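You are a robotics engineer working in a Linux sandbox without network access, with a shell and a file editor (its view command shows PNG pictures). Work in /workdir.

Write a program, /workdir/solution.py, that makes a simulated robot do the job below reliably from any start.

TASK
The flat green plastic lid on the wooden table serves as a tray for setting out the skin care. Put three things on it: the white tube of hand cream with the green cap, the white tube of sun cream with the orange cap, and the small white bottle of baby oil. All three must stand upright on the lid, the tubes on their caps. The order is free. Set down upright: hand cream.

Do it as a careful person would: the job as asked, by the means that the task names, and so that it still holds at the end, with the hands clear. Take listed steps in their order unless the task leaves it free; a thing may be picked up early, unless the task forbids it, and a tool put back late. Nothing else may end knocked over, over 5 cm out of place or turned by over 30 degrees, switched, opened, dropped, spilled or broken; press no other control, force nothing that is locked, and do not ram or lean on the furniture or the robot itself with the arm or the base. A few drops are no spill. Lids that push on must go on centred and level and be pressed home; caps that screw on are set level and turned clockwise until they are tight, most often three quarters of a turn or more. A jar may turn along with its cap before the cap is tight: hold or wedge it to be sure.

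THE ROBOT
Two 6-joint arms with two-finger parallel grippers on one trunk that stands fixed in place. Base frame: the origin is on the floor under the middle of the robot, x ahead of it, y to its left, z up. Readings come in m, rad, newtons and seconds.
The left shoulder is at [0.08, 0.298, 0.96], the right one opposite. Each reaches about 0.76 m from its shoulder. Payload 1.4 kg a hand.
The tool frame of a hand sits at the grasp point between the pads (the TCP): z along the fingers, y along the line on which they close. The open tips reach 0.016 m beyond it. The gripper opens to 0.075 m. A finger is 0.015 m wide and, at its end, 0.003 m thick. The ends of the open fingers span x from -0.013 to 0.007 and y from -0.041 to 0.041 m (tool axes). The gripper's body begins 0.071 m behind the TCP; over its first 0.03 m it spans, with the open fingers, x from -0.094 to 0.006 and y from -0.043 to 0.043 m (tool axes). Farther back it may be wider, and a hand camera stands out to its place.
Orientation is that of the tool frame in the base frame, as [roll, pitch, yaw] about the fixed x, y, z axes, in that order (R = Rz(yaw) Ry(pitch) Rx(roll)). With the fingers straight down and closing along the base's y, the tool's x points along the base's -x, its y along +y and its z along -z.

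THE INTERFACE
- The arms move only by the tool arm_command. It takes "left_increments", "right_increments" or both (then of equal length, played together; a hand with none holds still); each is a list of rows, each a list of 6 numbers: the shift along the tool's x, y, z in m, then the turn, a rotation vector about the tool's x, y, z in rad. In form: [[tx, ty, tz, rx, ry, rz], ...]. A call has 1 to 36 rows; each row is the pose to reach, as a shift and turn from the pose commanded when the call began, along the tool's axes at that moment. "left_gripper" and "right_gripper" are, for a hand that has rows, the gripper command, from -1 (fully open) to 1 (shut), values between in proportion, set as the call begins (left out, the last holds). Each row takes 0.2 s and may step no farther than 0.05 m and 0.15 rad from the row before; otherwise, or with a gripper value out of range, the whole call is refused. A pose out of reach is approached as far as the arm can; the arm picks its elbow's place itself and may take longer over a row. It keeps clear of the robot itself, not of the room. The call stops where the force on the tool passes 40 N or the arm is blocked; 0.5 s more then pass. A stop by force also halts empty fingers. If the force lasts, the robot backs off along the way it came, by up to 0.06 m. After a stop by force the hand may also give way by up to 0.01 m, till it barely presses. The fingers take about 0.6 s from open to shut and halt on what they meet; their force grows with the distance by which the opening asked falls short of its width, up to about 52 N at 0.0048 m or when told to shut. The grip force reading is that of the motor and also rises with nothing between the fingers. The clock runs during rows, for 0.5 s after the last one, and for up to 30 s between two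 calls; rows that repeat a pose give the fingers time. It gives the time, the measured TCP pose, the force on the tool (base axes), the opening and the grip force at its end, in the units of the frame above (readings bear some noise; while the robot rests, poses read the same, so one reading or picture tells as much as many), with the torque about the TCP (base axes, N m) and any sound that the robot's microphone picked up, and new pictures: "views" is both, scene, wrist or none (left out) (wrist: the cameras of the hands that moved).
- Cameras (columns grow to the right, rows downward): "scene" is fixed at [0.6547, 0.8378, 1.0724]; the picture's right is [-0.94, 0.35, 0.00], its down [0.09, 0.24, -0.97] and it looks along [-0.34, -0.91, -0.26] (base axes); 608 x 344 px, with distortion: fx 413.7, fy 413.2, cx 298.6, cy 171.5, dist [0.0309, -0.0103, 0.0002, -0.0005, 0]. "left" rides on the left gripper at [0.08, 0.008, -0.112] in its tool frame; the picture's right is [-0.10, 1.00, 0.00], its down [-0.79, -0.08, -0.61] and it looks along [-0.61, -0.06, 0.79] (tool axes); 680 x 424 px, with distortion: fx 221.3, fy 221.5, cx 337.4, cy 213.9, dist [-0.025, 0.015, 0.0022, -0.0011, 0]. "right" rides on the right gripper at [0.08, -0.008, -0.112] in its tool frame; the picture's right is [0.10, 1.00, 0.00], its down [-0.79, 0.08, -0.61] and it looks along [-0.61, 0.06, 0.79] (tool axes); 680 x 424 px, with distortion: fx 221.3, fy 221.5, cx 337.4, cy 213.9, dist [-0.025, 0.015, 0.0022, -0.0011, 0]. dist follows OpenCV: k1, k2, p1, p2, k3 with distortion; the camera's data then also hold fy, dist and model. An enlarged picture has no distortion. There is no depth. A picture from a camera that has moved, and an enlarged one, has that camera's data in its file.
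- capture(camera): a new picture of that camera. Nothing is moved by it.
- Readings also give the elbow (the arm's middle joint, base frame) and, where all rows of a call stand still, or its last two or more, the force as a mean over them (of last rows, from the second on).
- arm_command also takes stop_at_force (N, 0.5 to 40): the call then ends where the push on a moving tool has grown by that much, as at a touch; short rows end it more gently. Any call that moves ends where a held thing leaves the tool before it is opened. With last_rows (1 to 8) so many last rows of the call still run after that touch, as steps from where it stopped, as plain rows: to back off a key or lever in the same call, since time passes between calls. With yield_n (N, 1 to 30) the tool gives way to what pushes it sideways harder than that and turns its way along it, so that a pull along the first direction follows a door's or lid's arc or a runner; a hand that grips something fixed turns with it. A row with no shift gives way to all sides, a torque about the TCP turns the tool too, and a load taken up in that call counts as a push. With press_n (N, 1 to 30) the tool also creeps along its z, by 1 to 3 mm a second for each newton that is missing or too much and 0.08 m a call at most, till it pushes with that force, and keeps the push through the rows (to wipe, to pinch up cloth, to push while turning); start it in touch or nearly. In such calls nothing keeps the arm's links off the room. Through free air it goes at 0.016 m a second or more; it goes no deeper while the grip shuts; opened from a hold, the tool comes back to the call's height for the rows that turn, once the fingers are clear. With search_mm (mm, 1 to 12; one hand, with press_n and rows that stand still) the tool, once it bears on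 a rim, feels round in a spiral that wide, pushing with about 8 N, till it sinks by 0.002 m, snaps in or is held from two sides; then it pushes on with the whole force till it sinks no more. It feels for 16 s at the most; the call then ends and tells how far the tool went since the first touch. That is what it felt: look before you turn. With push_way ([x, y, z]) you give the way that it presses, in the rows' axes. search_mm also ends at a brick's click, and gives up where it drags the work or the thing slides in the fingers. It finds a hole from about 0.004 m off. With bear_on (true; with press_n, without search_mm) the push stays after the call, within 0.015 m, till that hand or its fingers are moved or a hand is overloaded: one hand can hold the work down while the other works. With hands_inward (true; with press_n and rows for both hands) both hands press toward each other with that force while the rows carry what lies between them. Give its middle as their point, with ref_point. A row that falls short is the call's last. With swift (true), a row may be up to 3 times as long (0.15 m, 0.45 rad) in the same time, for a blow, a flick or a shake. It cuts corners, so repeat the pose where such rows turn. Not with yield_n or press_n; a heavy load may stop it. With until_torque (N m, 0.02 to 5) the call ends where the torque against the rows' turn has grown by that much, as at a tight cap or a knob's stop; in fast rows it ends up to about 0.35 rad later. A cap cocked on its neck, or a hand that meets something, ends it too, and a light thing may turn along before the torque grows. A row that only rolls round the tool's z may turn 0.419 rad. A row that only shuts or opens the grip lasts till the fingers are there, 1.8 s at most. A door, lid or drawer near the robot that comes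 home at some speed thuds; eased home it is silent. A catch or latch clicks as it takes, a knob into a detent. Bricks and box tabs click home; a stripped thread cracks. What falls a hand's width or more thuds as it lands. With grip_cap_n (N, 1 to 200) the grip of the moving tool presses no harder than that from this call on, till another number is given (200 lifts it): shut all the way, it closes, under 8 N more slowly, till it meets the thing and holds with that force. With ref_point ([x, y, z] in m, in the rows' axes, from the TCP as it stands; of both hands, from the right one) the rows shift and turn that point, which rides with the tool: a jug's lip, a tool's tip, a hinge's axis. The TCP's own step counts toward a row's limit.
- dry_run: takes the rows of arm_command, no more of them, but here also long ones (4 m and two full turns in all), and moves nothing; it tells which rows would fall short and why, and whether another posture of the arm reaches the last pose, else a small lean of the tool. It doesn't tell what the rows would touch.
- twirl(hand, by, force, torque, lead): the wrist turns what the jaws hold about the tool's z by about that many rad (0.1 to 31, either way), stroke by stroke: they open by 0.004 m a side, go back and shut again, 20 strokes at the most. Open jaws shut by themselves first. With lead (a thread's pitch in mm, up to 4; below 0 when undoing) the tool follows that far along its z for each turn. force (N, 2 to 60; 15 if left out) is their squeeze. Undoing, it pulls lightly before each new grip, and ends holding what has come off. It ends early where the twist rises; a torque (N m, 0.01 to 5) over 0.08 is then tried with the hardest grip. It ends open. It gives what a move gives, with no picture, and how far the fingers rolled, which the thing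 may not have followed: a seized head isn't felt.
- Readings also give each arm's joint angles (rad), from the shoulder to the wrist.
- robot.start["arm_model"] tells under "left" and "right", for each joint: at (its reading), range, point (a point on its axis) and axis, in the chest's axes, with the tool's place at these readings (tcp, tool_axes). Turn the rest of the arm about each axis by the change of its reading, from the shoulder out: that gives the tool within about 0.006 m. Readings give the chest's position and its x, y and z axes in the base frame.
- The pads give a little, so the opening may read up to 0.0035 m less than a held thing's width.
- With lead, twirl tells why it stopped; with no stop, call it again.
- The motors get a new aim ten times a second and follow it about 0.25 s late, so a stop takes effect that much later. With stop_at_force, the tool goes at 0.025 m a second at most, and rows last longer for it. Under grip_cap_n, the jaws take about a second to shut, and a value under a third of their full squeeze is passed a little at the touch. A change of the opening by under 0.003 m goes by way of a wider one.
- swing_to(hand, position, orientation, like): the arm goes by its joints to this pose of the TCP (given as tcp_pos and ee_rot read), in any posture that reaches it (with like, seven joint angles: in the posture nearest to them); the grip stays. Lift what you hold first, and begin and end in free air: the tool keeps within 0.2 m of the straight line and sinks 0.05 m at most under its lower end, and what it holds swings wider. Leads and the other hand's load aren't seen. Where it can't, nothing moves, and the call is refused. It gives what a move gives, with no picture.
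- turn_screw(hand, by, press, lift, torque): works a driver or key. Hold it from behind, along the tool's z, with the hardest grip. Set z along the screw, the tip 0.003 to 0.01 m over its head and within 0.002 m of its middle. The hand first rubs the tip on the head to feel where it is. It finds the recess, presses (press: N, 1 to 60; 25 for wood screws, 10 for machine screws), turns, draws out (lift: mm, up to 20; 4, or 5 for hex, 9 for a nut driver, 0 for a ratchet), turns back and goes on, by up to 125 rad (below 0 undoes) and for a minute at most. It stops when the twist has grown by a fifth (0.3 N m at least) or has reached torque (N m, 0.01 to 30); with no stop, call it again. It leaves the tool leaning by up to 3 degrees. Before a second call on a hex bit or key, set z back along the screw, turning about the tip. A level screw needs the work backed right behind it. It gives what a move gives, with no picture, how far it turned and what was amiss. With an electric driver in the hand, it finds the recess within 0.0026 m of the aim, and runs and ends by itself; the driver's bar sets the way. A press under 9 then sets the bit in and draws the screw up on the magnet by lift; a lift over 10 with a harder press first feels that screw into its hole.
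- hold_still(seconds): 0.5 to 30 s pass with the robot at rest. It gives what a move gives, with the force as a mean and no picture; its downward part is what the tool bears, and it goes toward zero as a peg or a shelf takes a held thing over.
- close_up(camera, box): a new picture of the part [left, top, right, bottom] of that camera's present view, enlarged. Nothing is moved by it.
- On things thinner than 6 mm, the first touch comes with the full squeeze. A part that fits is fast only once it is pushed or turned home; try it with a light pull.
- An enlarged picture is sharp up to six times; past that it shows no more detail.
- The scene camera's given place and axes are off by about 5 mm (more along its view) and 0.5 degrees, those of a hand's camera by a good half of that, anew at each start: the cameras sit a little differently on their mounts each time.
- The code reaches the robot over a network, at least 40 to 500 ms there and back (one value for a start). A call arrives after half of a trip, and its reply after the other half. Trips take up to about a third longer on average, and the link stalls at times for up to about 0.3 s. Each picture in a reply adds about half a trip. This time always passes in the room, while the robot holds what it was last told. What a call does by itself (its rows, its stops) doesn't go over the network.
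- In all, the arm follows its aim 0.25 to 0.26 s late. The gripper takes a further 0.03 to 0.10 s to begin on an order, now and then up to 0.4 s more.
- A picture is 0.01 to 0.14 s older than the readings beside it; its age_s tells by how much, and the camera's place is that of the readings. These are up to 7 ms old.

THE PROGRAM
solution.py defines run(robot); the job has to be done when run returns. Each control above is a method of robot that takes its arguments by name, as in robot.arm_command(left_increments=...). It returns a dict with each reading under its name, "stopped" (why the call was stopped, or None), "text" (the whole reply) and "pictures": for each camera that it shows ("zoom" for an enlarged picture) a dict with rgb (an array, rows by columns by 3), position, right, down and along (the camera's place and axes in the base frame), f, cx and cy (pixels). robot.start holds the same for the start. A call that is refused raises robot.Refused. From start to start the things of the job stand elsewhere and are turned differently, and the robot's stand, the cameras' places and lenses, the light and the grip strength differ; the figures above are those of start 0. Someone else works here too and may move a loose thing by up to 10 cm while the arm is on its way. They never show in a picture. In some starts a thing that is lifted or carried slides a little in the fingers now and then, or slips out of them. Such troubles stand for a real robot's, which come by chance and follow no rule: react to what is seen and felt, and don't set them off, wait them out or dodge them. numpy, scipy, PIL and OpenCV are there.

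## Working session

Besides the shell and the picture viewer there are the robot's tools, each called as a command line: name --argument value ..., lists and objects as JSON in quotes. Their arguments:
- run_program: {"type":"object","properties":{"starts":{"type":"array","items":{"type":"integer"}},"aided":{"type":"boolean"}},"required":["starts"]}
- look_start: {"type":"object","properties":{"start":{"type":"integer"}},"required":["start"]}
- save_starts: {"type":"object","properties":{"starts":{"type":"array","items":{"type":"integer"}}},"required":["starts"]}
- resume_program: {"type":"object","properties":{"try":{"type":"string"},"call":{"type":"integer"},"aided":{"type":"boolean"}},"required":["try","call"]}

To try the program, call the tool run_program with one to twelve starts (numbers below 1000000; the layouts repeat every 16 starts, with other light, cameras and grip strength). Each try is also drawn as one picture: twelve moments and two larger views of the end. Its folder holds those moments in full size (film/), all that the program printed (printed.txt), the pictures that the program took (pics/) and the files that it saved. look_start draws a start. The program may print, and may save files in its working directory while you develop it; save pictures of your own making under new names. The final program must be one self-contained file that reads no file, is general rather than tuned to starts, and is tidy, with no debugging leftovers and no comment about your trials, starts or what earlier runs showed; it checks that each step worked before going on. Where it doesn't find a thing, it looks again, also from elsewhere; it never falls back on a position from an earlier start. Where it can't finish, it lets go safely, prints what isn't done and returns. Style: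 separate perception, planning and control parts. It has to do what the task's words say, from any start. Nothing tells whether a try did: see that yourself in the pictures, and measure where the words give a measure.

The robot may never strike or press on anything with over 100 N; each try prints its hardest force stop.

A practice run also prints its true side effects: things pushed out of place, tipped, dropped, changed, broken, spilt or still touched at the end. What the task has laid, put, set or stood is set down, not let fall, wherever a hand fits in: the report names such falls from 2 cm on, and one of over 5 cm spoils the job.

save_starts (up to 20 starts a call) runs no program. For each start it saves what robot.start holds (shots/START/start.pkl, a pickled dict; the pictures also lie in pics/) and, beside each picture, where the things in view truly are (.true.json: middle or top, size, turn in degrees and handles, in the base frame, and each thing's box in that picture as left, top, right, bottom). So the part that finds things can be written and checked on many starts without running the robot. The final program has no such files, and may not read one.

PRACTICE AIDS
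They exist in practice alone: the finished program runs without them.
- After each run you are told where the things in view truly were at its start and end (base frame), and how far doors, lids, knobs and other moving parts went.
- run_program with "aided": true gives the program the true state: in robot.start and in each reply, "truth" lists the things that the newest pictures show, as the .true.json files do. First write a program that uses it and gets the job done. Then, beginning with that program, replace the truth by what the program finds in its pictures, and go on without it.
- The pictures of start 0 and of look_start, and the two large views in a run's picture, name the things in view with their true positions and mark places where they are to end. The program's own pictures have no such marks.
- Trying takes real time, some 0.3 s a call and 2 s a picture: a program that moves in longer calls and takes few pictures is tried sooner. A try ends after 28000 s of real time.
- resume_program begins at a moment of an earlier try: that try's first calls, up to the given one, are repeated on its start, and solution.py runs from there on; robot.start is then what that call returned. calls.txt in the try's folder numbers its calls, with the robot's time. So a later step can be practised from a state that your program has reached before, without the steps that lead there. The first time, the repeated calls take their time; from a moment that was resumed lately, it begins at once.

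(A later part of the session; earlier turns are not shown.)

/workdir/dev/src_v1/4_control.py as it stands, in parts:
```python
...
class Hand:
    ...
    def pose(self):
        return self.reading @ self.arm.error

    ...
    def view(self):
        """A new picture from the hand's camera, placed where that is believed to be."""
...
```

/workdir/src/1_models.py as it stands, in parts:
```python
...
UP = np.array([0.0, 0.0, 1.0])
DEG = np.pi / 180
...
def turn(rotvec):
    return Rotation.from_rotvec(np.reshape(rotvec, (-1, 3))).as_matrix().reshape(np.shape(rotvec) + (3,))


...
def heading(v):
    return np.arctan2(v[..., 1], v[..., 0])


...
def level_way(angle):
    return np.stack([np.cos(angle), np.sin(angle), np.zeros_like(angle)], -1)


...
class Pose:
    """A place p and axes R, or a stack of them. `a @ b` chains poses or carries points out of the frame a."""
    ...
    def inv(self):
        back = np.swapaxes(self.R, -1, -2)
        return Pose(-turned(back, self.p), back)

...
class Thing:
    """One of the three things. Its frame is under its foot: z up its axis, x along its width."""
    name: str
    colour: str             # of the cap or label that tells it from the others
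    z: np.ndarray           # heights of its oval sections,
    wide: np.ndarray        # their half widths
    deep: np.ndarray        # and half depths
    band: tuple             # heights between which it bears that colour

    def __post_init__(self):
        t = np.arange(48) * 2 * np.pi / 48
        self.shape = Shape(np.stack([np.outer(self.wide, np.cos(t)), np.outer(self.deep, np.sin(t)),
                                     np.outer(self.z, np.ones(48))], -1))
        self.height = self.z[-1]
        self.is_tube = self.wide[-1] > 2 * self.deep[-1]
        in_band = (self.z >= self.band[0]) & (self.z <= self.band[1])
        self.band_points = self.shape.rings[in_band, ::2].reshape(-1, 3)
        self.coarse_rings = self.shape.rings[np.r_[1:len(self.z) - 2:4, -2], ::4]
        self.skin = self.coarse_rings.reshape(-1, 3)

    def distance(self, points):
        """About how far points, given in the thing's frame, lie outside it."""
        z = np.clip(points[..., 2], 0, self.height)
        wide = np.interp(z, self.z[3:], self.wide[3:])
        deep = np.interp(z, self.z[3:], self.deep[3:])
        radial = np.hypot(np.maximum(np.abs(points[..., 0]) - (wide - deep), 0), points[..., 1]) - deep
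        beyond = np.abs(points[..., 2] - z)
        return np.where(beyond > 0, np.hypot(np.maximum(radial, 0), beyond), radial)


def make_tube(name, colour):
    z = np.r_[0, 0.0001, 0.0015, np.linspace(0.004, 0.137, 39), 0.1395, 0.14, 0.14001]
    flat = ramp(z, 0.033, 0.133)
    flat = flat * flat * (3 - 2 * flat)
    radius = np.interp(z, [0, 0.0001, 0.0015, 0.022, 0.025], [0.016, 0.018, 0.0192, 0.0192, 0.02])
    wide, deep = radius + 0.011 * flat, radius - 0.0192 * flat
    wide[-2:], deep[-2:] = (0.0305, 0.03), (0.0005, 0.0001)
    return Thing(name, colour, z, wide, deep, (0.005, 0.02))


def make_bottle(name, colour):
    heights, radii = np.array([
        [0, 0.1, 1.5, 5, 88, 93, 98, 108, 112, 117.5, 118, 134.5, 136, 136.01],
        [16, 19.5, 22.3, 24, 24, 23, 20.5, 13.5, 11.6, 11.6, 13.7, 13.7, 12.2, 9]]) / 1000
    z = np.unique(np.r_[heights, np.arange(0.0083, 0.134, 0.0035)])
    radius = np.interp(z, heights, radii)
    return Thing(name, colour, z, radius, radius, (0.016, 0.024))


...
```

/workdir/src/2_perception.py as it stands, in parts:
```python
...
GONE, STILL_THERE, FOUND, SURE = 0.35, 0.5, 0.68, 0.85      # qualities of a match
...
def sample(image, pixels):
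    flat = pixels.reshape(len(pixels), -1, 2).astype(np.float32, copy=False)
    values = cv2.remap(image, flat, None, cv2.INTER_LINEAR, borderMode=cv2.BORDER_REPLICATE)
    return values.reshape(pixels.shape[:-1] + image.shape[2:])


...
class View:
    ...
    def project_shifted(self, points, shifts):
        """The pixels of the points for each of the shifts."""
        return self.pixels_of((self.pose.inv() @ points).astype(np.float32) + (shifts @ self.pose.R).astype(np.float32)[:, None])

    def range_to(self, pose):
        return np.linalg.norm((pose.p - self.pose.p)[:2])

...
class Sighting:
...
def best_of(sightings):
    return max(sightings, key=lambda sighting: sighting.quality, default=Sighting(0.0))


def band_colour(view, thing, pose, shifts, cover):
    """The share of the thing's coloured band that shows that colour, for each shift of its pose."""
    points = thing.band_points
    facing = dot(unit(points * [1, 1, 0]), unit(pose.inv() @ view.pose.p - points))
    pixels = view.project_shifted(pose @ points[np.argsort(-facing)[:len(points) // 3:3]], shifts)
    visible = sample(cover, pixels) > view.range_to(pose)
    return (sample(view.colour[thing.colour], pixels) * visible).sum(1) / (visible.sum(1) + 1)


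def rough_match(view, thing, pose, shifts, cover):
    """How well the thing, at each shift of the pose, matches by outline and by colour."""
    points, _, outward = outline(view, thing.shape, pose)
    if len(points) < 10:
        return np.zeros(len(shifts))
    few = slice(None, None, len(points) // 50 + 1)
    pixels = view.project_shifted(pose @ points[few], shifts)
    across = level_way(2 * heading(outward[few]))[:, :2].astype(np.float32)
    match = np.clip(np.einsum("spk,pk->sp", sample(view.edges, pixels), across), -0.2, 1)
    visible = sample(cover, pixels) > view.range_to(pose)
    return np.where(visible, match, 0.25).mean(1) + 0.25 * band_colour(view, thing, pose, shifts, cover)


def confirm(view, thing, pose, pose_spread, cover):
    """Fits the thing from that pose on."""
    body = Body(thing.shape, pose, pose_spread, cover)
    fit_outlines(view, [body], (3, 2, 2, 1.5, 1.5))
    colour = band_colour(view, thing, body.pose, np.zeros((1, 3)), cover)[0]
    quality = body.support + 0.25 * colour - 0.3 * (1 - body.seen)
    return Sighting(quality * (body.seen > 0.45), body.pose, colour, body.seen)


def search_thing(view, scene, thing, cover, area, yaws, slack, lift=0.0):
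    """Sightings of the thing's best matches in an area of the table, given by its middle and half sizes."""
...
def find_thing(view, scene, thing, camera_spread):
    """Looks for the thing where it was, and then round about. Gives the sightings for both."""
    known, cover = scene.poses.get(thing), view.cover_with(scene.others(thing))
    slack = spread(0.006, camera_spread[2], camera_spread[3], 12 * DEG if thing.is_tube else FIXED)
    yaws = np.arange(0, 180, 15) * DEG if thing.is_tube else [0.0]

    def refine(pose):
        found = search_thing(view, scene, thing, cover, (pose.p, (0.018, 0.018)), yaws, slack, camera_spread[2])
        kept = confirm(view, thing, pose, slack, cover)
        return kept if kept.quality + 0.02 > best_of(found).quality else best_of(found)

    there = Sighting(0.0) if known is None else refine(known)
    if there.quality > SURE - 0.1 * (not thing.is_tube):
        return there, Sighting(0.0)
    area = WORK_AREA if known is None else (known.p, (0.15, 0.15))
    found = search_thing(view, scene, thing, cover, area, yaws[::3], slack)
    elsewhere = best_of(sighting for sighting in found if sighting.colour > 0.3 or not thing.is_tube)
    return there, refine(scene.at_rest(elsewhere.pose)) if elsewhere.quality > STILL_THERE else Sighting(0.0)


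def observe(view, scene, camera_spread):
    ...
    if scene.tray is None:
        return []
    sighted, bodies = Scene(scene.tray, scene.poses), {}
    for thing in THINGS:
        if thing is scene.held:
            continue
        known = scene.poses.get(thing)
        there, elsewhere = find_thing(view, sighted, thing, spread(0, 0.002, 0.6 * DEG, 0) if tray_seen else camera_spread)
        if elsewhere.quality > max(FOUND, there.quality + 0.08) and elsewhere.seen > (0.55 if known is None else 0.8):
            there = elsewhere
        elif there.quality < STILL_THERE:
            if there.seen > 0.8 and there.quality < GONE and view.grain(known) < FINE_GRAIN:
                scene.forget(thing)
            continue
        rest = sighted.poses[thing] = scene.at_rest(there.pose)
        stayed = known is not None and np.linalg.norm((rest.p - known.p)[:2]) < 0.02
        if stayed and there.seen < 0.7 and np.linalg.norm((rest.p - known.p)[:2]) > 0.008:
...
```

View /workdir/dev/z.png

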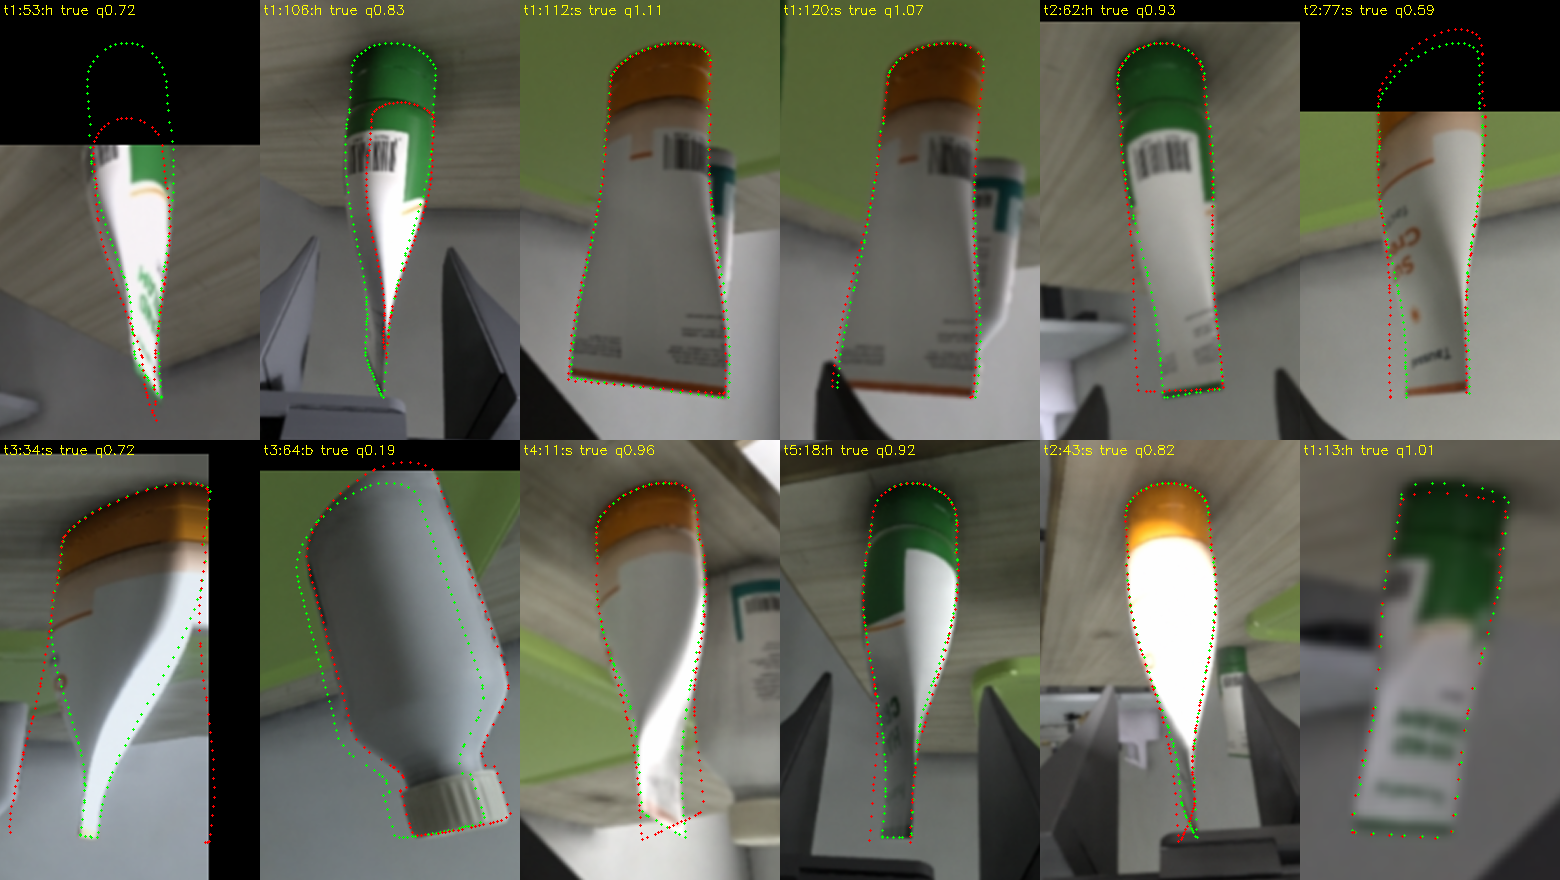

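```bash
cd /workdir && python3 - <<'EOF'
p='src/2_perception.py'; s=open(p).read()
i=s.index("def band_colour("); j=s.index("def rough_match(")
s=s[:i]+'''def colour_match(view, thing, pose, shifts, cover):
    """For each shift of the pose: how well the thing's colour fills its band, but no lower, and a tube's crimp."""
    def share(points):
        pixels = view.project_shifted(pose @ points, shifts)
        visible = sample(cover, pixels) > view.range_to(pose)
        return (sample(view.colour[thing.colour], pixels) * visible).sum(1) / (visible.sum(1) + 0.5)

    front = thing.radius * level_way(heading(pose.inv() @ view.pose.p) + np.linspace(-1, 1, 6))
    band = share(np.concatenate([front + z * UP for z in thing.band])) - share(front + (thing.band[0] - 0.012) * UP)
    crimp = np.linspace([-0.028, 0, 0], [0.028, 0, 0], 8) + (thing.height - 0.002) * UP
    return 0.8 * band + 0.4 * share(crimp) if thing.is_tube else band


'''+s[j:]
s=s.replace("0.25 * band_colour(","0.25 * colour_match(").replace("colour = band_colour(","colour = colour_match(")
s=s.replace('''    def refine(pose):
        found = search_thing(view, scene, thing, cover, (pose.p, (0.018, 0.018)), yaws, slack, camera_spread[2])
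        kept = confirm(view, thing, pose, slack, cover)
        return kept if kept.quality + 0.02 > best_of(found).quality else best_of(found)
''','''    def refine(pose):
        found = best_of(search_thing(view, scene, thing, cover, (pose.p, (0.018, 0.018)), yaws, slack, camera_spread[2]))
        if thing.is_tube and found.quality:
            twisted = (found.pose @ Pose(R=turn(UP * yaw)) for yaw in np.arange(0, 180, 5) * DEG)
            best = max(twisted, key=lambda pose: rough_match(view, thing, pose, np.zeros((1, 3)), cover)[0])
            found = best_of([found, confirm(view, thing, best, slack, cover)])
        kept = confirm(view, thing, pose, slack, cover)
        return kept if kept.quality + 0.04 > found.quality else found
''')
s=s.replace("if there.quality > SURE - 0.1 * (not thing.is_tube):","if there.quality > FOUND:")
s=s.replace("max(FOUND, there.quality + 0.08)","max(FOUND, there.quality + 0.2)")
open(p,'w').write(s)
p='src/1_models.py'; s=open(p).read()
s=s.replace('''        in_band = (self.z >= self.band[0]) & (self.z <= self.band[1])
        self.band_points = self.shape.rings[in_band, ::2].reshape(-1, 3)
''','')
s=s.replace("self.height = self.z[-1]\n","self.height, self.radius = self.z[-1], self.deep.max()\n")
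s=s.replace("# heights between which it bears that colour","# heights at which it bears that colour")
s=s.replace("(0.005, 0.02))","(0.005, 0.016))").replace("(0.016, 0.024))","(0.018, 0.023))")
open(p,'w').write(s)
EOF
timeout 550 python3 dev/bench.py 'runs/009*' p
```

```text
looks 209 time 0.65 1.604015588760376
cream 0 0.24 n 45 got 45 err50/90/max [0.8 3.8 5.6] yaw [ 2.2 12.6 87.6] q10/50 [66.6 78.7 88. ]
cream 0.24 0.36 n 75 got 75 err50/90/max [0.9 3.4 7.5] yaw [ 1.3  9.2 61.9] q10/50 [64.  81.7 96.8]
cream 0.36 2 n 68 got 67 err50/90/max [ 2.2  9.5 17. ] yaw [ 2.  10.9 49.8] q10/50 [67.9 89.  99.2]
oil 0 0.24 n 32 got 30 err50/90/max [1.3 4.3 7.9] yaw [0. 0. 0.] q10/50 [45.4 73.1 84. ]
oil 0.24 0.36 n 41 got 41 err50/90/max [1.1 4.8 8.4] yaw [0. 0. 0.] q10/50 [68.9 80.2 86.4]
oil 0.36 2 n 39 got 39 err50/90/max [ 1.5  5.9 89.1] yaw [0. 0. 0.] q10/50 [62.1 66.4 79.4]
  009_start1 6 sun cream r0.62 seen0.59 got11 err4 yaw-34 q [80.  0.  0.]
  009_start1 13 hand cream r0.62 seen0.93 got11 err17 yaw2 q [96.  0.  0.]
  009_start1 112 sun cream r0.24 seen1.00 got11 err1 yaw-24 q [111.   0.   0.]
  009_start1 120 sun cream r0.28 seen0.97 got11 err1 yaw-32 q [105.   0.   0.]
  009_start2 6 sun cream r0.66 seen0.52 got11 err12 yaw-51 q [88.  0.  0.]
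  009_start2 55 baby oil r0.23 seen0.75 got11 err6 yaw0 q [62. 62.  0.]
  009_start2 70 sun cream r0.19 seen0.75 got11 err6 yaw1 q [74.  0.  0.]
  009_start2 77 sun cream r0.24 seen0.75 got11 err4 yaw52 q [67. 66. 57.]
  009_start3 34 sun cream r0.31 seen0.82 got11 err1 yaw62 q [69.  0.  0.]
  009_start3 50 hand cream r0.23 seen0.91 got11 err1 yaw11 q [86.  0.  0.]
  009_start3 64 baby oil r0.24 seen1.00 got11 err8 yaw0 q [74.  0.  0.]
  009_start4 11 sun cream r0.28 seen1.00 got11 err1 yaw-32 q [94.  0.  0.]
  009_start4 34 hand cream r0.41 seen0.63 got11 err1 yaw57 q [92.  0.  0.]
  009_start5 3 hand cream r0.68 seen1.00 got11 err14 yaw5 q [125.   0.   0.]
  009_start5 18 hand cream r0.19 seen1.00 got11 err3 yaw20 q [91.  0.  0.]
  009_start5 63 baby oil r0.16 seen0.82 got11 err5 yaw0 q [78.  0.  0.]
  009_start5 70 sun cream r0.23 seen0.90 got11 err2 yaw14 q [100.   0.   0.]
  009_start6 6 baby oil r0.81 seen1.00 got11 err12 yaw0 q [63. 64.  4.]
  009_start6 40 baby oil r0.56 seen0.89 got11 err89 yaw-0 q [57. 85. 24.]
  009_start7 64 hand cream r0.18 seen0.93 got11 err1 yaw88 q [78.  0.  0.]
  009_start7 69 sun cream r0.25 seen0.99 got11 err1 yaw42 q [87.  0.  0.]
  009_start7 77 sun cream r0.30 seen0.95 got11 err0 yaw39 q [87.  0.  0.]
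  009_start8 13 hand cream r0.59 seen0.98 got11 err17 yaw15 q [97.  0.  0.]
  009_start8 15 hand cream r0.55 seen0.84 got11 err3 yaw50 q [85.  0.  0.]
  009_start8 22 hand cream r0.56 seen0.98 got11 err7 yaw37 q [97.  0.  0.]
bad 29
```

```bash
cd /workdir && timeout 250 python3 dev/bench.py 'runs/009*' u;  timeout 300 python3 dev/bench.py 'runs/009*' m | cut -c1-130
```

```text
looks 24 time 2.84 3.054886817932129
cream 0.36 2 n 29 got 29 err50/90/max [ 2.3  5.8 15.6] yaw [ 2.2  6.  10.7] q10/50 [88.5 90.7 98.5]
oil 0.36 2 n 14 got 11 err50/90/max [2.4 5.4 6.3] yaw [0. 0. 0.] q10/50 [62.3 64.2 75.2]
  009_start1 6 sun cream r0.62 seen0.59 got11 err4 yaw-34 q [ 0. 78. 75.]
  009_start1 6 baby oil r0.70 seen1.00 got00 err0 yaw0 q [ 0. 64.  6.]
  009_start2 6 hand cream r0.65 seen0.76 got11 err16 yaw-1 q [  0. 101.  88.]
  009_start3 6 baby oil r0.74 seen0.89 got00 err0 yaw0 q [ 0. 62.  4.]
  009_start6 6 baby oil r0.81 seen1.00 got00 err0 yaw0 q [ 0. 64.  4.]
bad 5
looks 56 time 1.21 2.2187142372131348
cream 0 0.24 n 16 got 16 err50/90/max [0.6 2.2 3. ] yaw [1.6 8.4 9.9] q10/50 [77.9 80.9 86.9]
cream 0.24 0.36 n 31 got 29 err50/90/max [0.9 2.8 9.5] yaw [ 1.2  4.4 24.3] q10/50 [47.6 77.8 95.2]
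cream 0.36 2 n 17 got 15 err50/90/max [1.7 2.6 2.8] yaw [ 1.9  5.7 45.1] q10/50 [ 0.  81.5 98.6]
oil 0 0.24 n 11 got 11 err50/90/max [0.5 2.2 3.3] yaw [0. 0. 0.] q10/50 [75.7 78.  89.3]
oil 0.24 0.36 n 12 got 11 err50/90/max [1.3 4.1 4.3] yaw [0. 0. 0.] q10/50 [71.  81.1 92.4]
oil 0.36 2 n 12 got 12 err50/90/max [0.8 2.3 3.1] yaw [0. 0. 0.] q10/50 [62.  73.6 79.5]
  009_start1 15 hand cream r0.57 seen0.95 got01 err0 yaw0 q [ 0. 76. 55.]
  009_start8 30 hand cream r0.55 seen0.83 got11 err2 yaw45 q [85.  0.  0.]
  009_start8 34 hand cream r0.50 seen0.55 got11 err13 yaw14 q [84.  0.  0.]
bad 3
```

```bash
cd /workdir; wc -l src/*.py dev/*.py; cat dev/build.sh; cat src/1_models.py
```

```text
   267 src/1_models.py
   395 src/2_perception.py
   261 src/3_planning.py
   301 src/4_control.py
    51 dev/bench.py
    20 dev/case.py
    40 dev/col.py
    89 dev/dbg.py
    19 dev/e1.py
     7 dev/e2.py
    28 dev/e3.py
    29 dev/e4.py
    18 dev/fs.py
    50 dev/kin.py
    38 dev/lib.py
    51 dev/lib2.py
    31 dev/load.py
    34 dev/looks.py
    13 dev/mont.py
   157 dev/per0.py
    22 dev/shape.py
    14 dev/sheet.py
    12 dev/summ.py
    19 dev/t1.py
    27 dev/t2.py
    13 dev/t3.py
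    19 dev/unwrap.py
  2025 total
#!/bin/sh
# build.sh [final]
cd /workdir
if [ "$1" = final ]; then cat src/*.py > solution.py; else cat src/*.py dev/dbg.py > solution.py; fi
python3 -m py_compile solution.py && rm -rf __pycache__ && wc -l solution.py
"""Stand the hand cream, the sun cream and the baby oil upright on the green lid (the tray).

Perception fits the outlines of known shapes to the pictures. The tray's outline tells where a
hand's camera truly is, which corrects the arm's soft joints. Planning picks the thing, arm,
grasp and spot that leave the most room. Control looks again before and after every step.
"""
from dataclasses import dataclass
from functools import cache

import cv2
import numpy as np
from scipy.spatial.transform import Rotation

# ======================================================================================
# Geometry and models (metres and radians)
# ======================================================================================

UP = np.array([0.0, 0.0, 1.0])
DEG = np.pi / 180
TABLE_Z = 0.752                         # height of the table top
TRAY_HALF = np.array([0.1215, 0.1695])
TRAY_THICK = 0.013
TALLEST = 0.14 + TRAY_THICK             # top of a tube that stands on the tray
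FULL_GAP = 0.075


def unit(v):
    return v / np.maximum(np.linalg.norm(v, axis=-1, keepdims=True), 1e-12)


def dot(a, b):
    return (a * b).sum(-1)


def turn(rotvec):
    return Rotation.from_rotvec(np.reshape(rotvec, (-1, 3))).as_matrix().reshape(np.shape(rotvec) + (3,))


def turn_of(matrix):
    return cv2.Rodrigues(np.ascontiguousarray(matrix, float))[0][:, 0]


def turned(R, v):
    return (R @ v[..., None])[..., 0]


def wrap(angle, period=2 * np.pi):
    return (angle + period / 2) % period - period / 2


def heading(v):
    return np.arctan2(v[..., 1], v[..., 0])


def along(way, amounts):
    return np.asarray(amounts)[..., None] * way


def level_way(angle):
    return np.stack([np.cos(angle), np.sin(angle), np.zeros_like(angle)], -1)


def ramp(x, low, high):
    return np.clip((x - low) / (high - low), 0, 1)


def combinations(*ranges):
    return np.stack(np.meshgrid(*ranges, indexing="ij"), -1).reshape(-1, len(ranges))


def grid(*ranges):
    """All combinations of (reach, step) ranges about zero, one to a row."""
    return combinations(*(np.arange(-round(reach / step), round(reach / step) + 1) * step for reach, step in ranges))


class Pose:
    """A place p and axes R, or a stack of them. `a @ b` chains poses or carries points out of the frame a."""

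    def __init__(self, p=(0, 0, 0), R=np.eye(3)):
        self.p, self.R = np.asarray(p, float), np.asarray(R, float)

    def __matmul__(self, other):
        if isinstance(other, Pose):
            return Pose(turned(self.R, other.p) + self.p, self.R @ other.R)
        points = np.asarray(other) @ np.swapaxes(self.R, -1, -2)
        return points + (self.p[..., None, :] if np.ndim(other) > 1 else self.p)

    def __getitem__(self, index):
        return Pose(self.p[index], self.R[index])

    def inv(self):
        back = np.swapaxes(self.R, -1, -2)
        return Pose(-turned(back, self.p), back)

    def shifted(self, shift):
        return Pose(self.p + shift, self.R)

    def nudged(self, step):
        """Shifted by step[:3] and turned about its own origin by step[3:]."""
        return Pose(self.p + step[..., :3], turn(step[..., 3:]) @ self.R)

    def minus(self, other):
        return np.concatenate([self.p - other.p, turn_of(self.R @ other.R.T)])

    @property
    def lean(self):
        return np.arccos(np.clip(self.R[2, 2], -1, 1))


def standing(place, yaw=0.0, z=TABLE_Z):
    return Pose(np.asarray(place)[..., :2] @ np.eye(2, 3) + along(UP, z), turn(along(UP, yaw)))


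def tool_axes(azimuth, tilt):
    """Fingers tilted from straight down toward the azimuth, closing along a level line."""
    return turn(along(UP, azimuth)) @ turn(along([0, 1, 0], np.pi - tilt))


def azimuth_of(hand):
    return heading(hand.R[..., 1]) - np.pi / 2


class Shape:
    """A surface given as a stack of rings of points."""

    def __init__(self, rings):
        self.rings = rings
        rise = unit(np.diff(rings, axis=0))
        rise = np.concatenate([rise[:1], rise[:-1] + rise[1:], rise[-1:]])
        self.normals = unit(np.cross(np.roll(rings, -1, 1) - np.roll(rings, 1, 1), rise))

    def rim(self, eye):
        """Points, with their normals, where sight lines from the eye graze the surface."""
        facing = dot(self.normals, unit(eye - self.rings))
        both = np.concatenate([self.rings, self.normals], -1)
        found = []
        for f, g, a, b in ((facing[:-1], facing[1:], both[:-1], both[1:]),
                           (facing, np.roll(facing, 1, 1), both, np.roll(both, 1, 1))):
            flips = f * g < 0
            share = (f[flips] / (f[flips] - g[flips]))[:, None]
            found.append(a[flips] * (1 - share) + b[flips] * share)
        found = np.concatenate(found)
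        return found[:, :3], unit(found[:, 3:])


@dataclass(eq=False)
class Thing:
    """One of the three things. Its frame is under its foot: z up its axis, x along its width."""
    name: str
    colour: str             # of the cap or label that tells it from the others
    z: np.ndarray           # heights of its oval sections,
    wide: np.ndarray        # their half widths
    deep: np.ndarray        # and half depths
    band: tuple             # heights at which it bears that colour

    def __post_init__(self):
        t = np.arange(48) * 2 * np.pi / 48
        self.shape = Shape(np.stack([np.outer(self.wide, np.cos(t)), np.outer(self.deep, np.sin(t)),
                                     np.outer(self.z, np.ones(48))], -1))
        self.height, self.radius = self.z[-1], self.deep.max()
        self.is_tube = self.wide[-1] > 2 * self.deep[-1]
        self.coarse_rings = self.shape.rings[np.r_[1:len(self.z) - 2:4, -2], ::4]
        self.skin = self.coarse_rings.reshape(-1, 3)

    def distance(self, points):
        """About how far points, given in the thing's frame, lie outside it."""
        z = np.clip(points[..., 2], 0, self.height)
        wide = np.interp(z, self.z[3:], self.wide[3:])
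        deep = np.interp(z, self.z[3:], self.deep[3:])
        radial = np.hypot(np.maximum(np.abs(points[..., 0]) - (wide - deep), 0), points[..., 1]) - deep
        beyond = np.abs(points[..., 2] - z)
        return np.where(beyond > 0, np.hypot(np.maximum(radial, 0), beyond), radial)


def make_tube(name, colour):
    z = np.r_[0, 0.0001, 0.0015, np.linspace(0.004, 0.137, 39), 0.1395, 0.14, 0.14001]
    flat = ramp(z, 0.033, 0.133)
    flat = flat * flat * (3 - 2 * flat)
    radius = np.interp(z, [0, 0.0001, 0.0015, 0.022, 0.025], [0.016, 0.018, 0.0192, 0.0192, 0.02])
    wide, deep = radius + 0.011 * flat, radius - 0.0192 * flat
    wide[-2:], deep[-2:] = (0.0305, 0.03), (0.0005, 0.0001)
    return Thing(name, colour, z, wide, deep, (0.005, 0.016))


def make_bottle(name, colour):
    heights, radii = np.array([
        [0, 0.1, 1.5, 5, 88, 93, 98, 108, 112, 117.5, 118, 134.5, 136, 136.01],
        [16, 19.5, 22.3, 24, 24, 23, 20.5, 13.5, 11.6, 11.6, 13.7, 13.7, 12.2, 9]]) / 1000
    z = np.unique(np.r_[heights, np.arange(0.0083, 0.134, 0.0035)])
    radius = np.interp(z, heights, radii)
    return Thing(name, colour, z, radius, radius, (0.018, 0.023))


def make_tray():
    corner, edge, outward = 0.04, [], []
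    centres = (TRAY_HALF - corner) * [(1, 1), (-1, 1), (-1, -1), (1, -1)]
    for k, (centre, following) in enumerate(zip(centres, np.roll(centres, -1, 0))):
        arc = [level_way(a)[:2] for a in (np.linspace(0, 1, 10) + k) * np.pi / 2]
        side = np.linspace(centre, following, int(np.linalg.norm(following - centre) / 0.006))[1:-1]
        edge += [centre + corner * n for n in arc] + list(side + corner * arc[-1])
        outward += arc + [arc[-1]] * len(side)
    edge, outward = np.array(edge), np.array(outward)
    section = np.array([(4, 0), (0.5, 0), (0, 1), (0, 8), (1.5, 11.5), (5, 13), (12, 13)]) / 1000
    return Shape(np.array([np.c_[edge - inset * outward, np.full(len(edge), z)] for inset, z in section]))


THINGS = (make_tube("hand cream", "green"), make_tube("sun cream", "orange"), make_bottle("baby oil", "teal"))
TRAY = make_tray()

# Sections of a finger in the tool frame: z, least x, greatest x, thickness.
FINGER = np.array([(16, -9, 4, 2), (0, -17, 6, 7), (-16, -24, 6, 12), (-34, -42, 6, 19),
                   (-46, -62, 6, 25), (-55, -94, 6, 29), (-68, -94, 6, 33)]) / 1000
CAMERA_BODY = np.array([0.088, 0.0, -0.12])


def finger_rings(side, gap):
    return np.array([[(x, side * (gap / 2 + y), z) for x, y in ((x0, 0), (x1, 0), (x1, thick), (x0, thick))]
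                     for z, x0, x1, thick in FINGER])


def palm_rings():
    return np.array([[(x, y, z) for x, y in ((-0.094, -half), (x1, -half), (x1, half), (-0.094, half))]
                     for z, x1, half in ((-0.063, 0.008, 0.05), (-0.095, 0.008, 0.05), (-0.24, -0.01, 0.03))])


@cache
def hand_balls(gap):
    """The hand with its camera as balls in the tool frame: centres and radii."""
    fingers = np.concatenate([finger_rings(side, gap) for side in (-1, 1)])
    points = np.concatenate([fingers, (fingers + np.roll(fingers, 1, 1)) / 2]).reshape(-1, 3)
    palm = [(x, y, -0.063) for x in np.linspace(-0.094, 0.006, 6) for y in np.linspace(-0.045, 0.045, 7)]
    stalk = np.linspace([0.0, 0.0, -0.122], CAMERA_BODY, 6)
    wrist = [(-0.043, 0, z) for z in (-0.11, -0.15, -0.19, -0.24)]
    radii = np.r_[np.zeros(len(points) + len(palm)), np.full(5, 0.01), 0.022, np.full(4, 0.045)]
    return np.concatenate([points, palm, stalk, wrist]), radii


class Scene:
    """What is known: the tray's pose and those of the things that have been seen at rest."""

    def __init__(self, tray=None, poses=()):
        self.tray, self.poses = tray, dict(poses)
        self.grain = {}     # of the view that each pose comes from
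        self.held = None

    def forget(self, thing):
        self.poses.pop(thing, None)
        self.grain.pop(thing, None)

    def inset(self, points):
        """How far points lie inside the tray's edge, seen from above."""
        return (TRAY_HALF - np.abs(self.tray.inv() @ points)[..., :2]).min(-1)

    def floor(self, points, margin=0.0):
        """The height of what lies under the points: tray or table."""
        return TABLE_Z + TRAY_THICK * (self.inset(points) > -margin)

    def at_rest(self, pose):
        """The nearest pose in which a thing stands on what is under it."""
        return standing(pose.p, heading(pose.R[:, 0]), self.floor(pose.p))

    def others(self, thing):
        return [(other, pose) for other, pose in self.poses.items() if other is not thing]

    def stands_on_tray(self, thing):
        pose = self.poses.get(thing)
        return pose is not None and pose.lean < 10 * DEG and self.inset(pose.p) > 0.035
```

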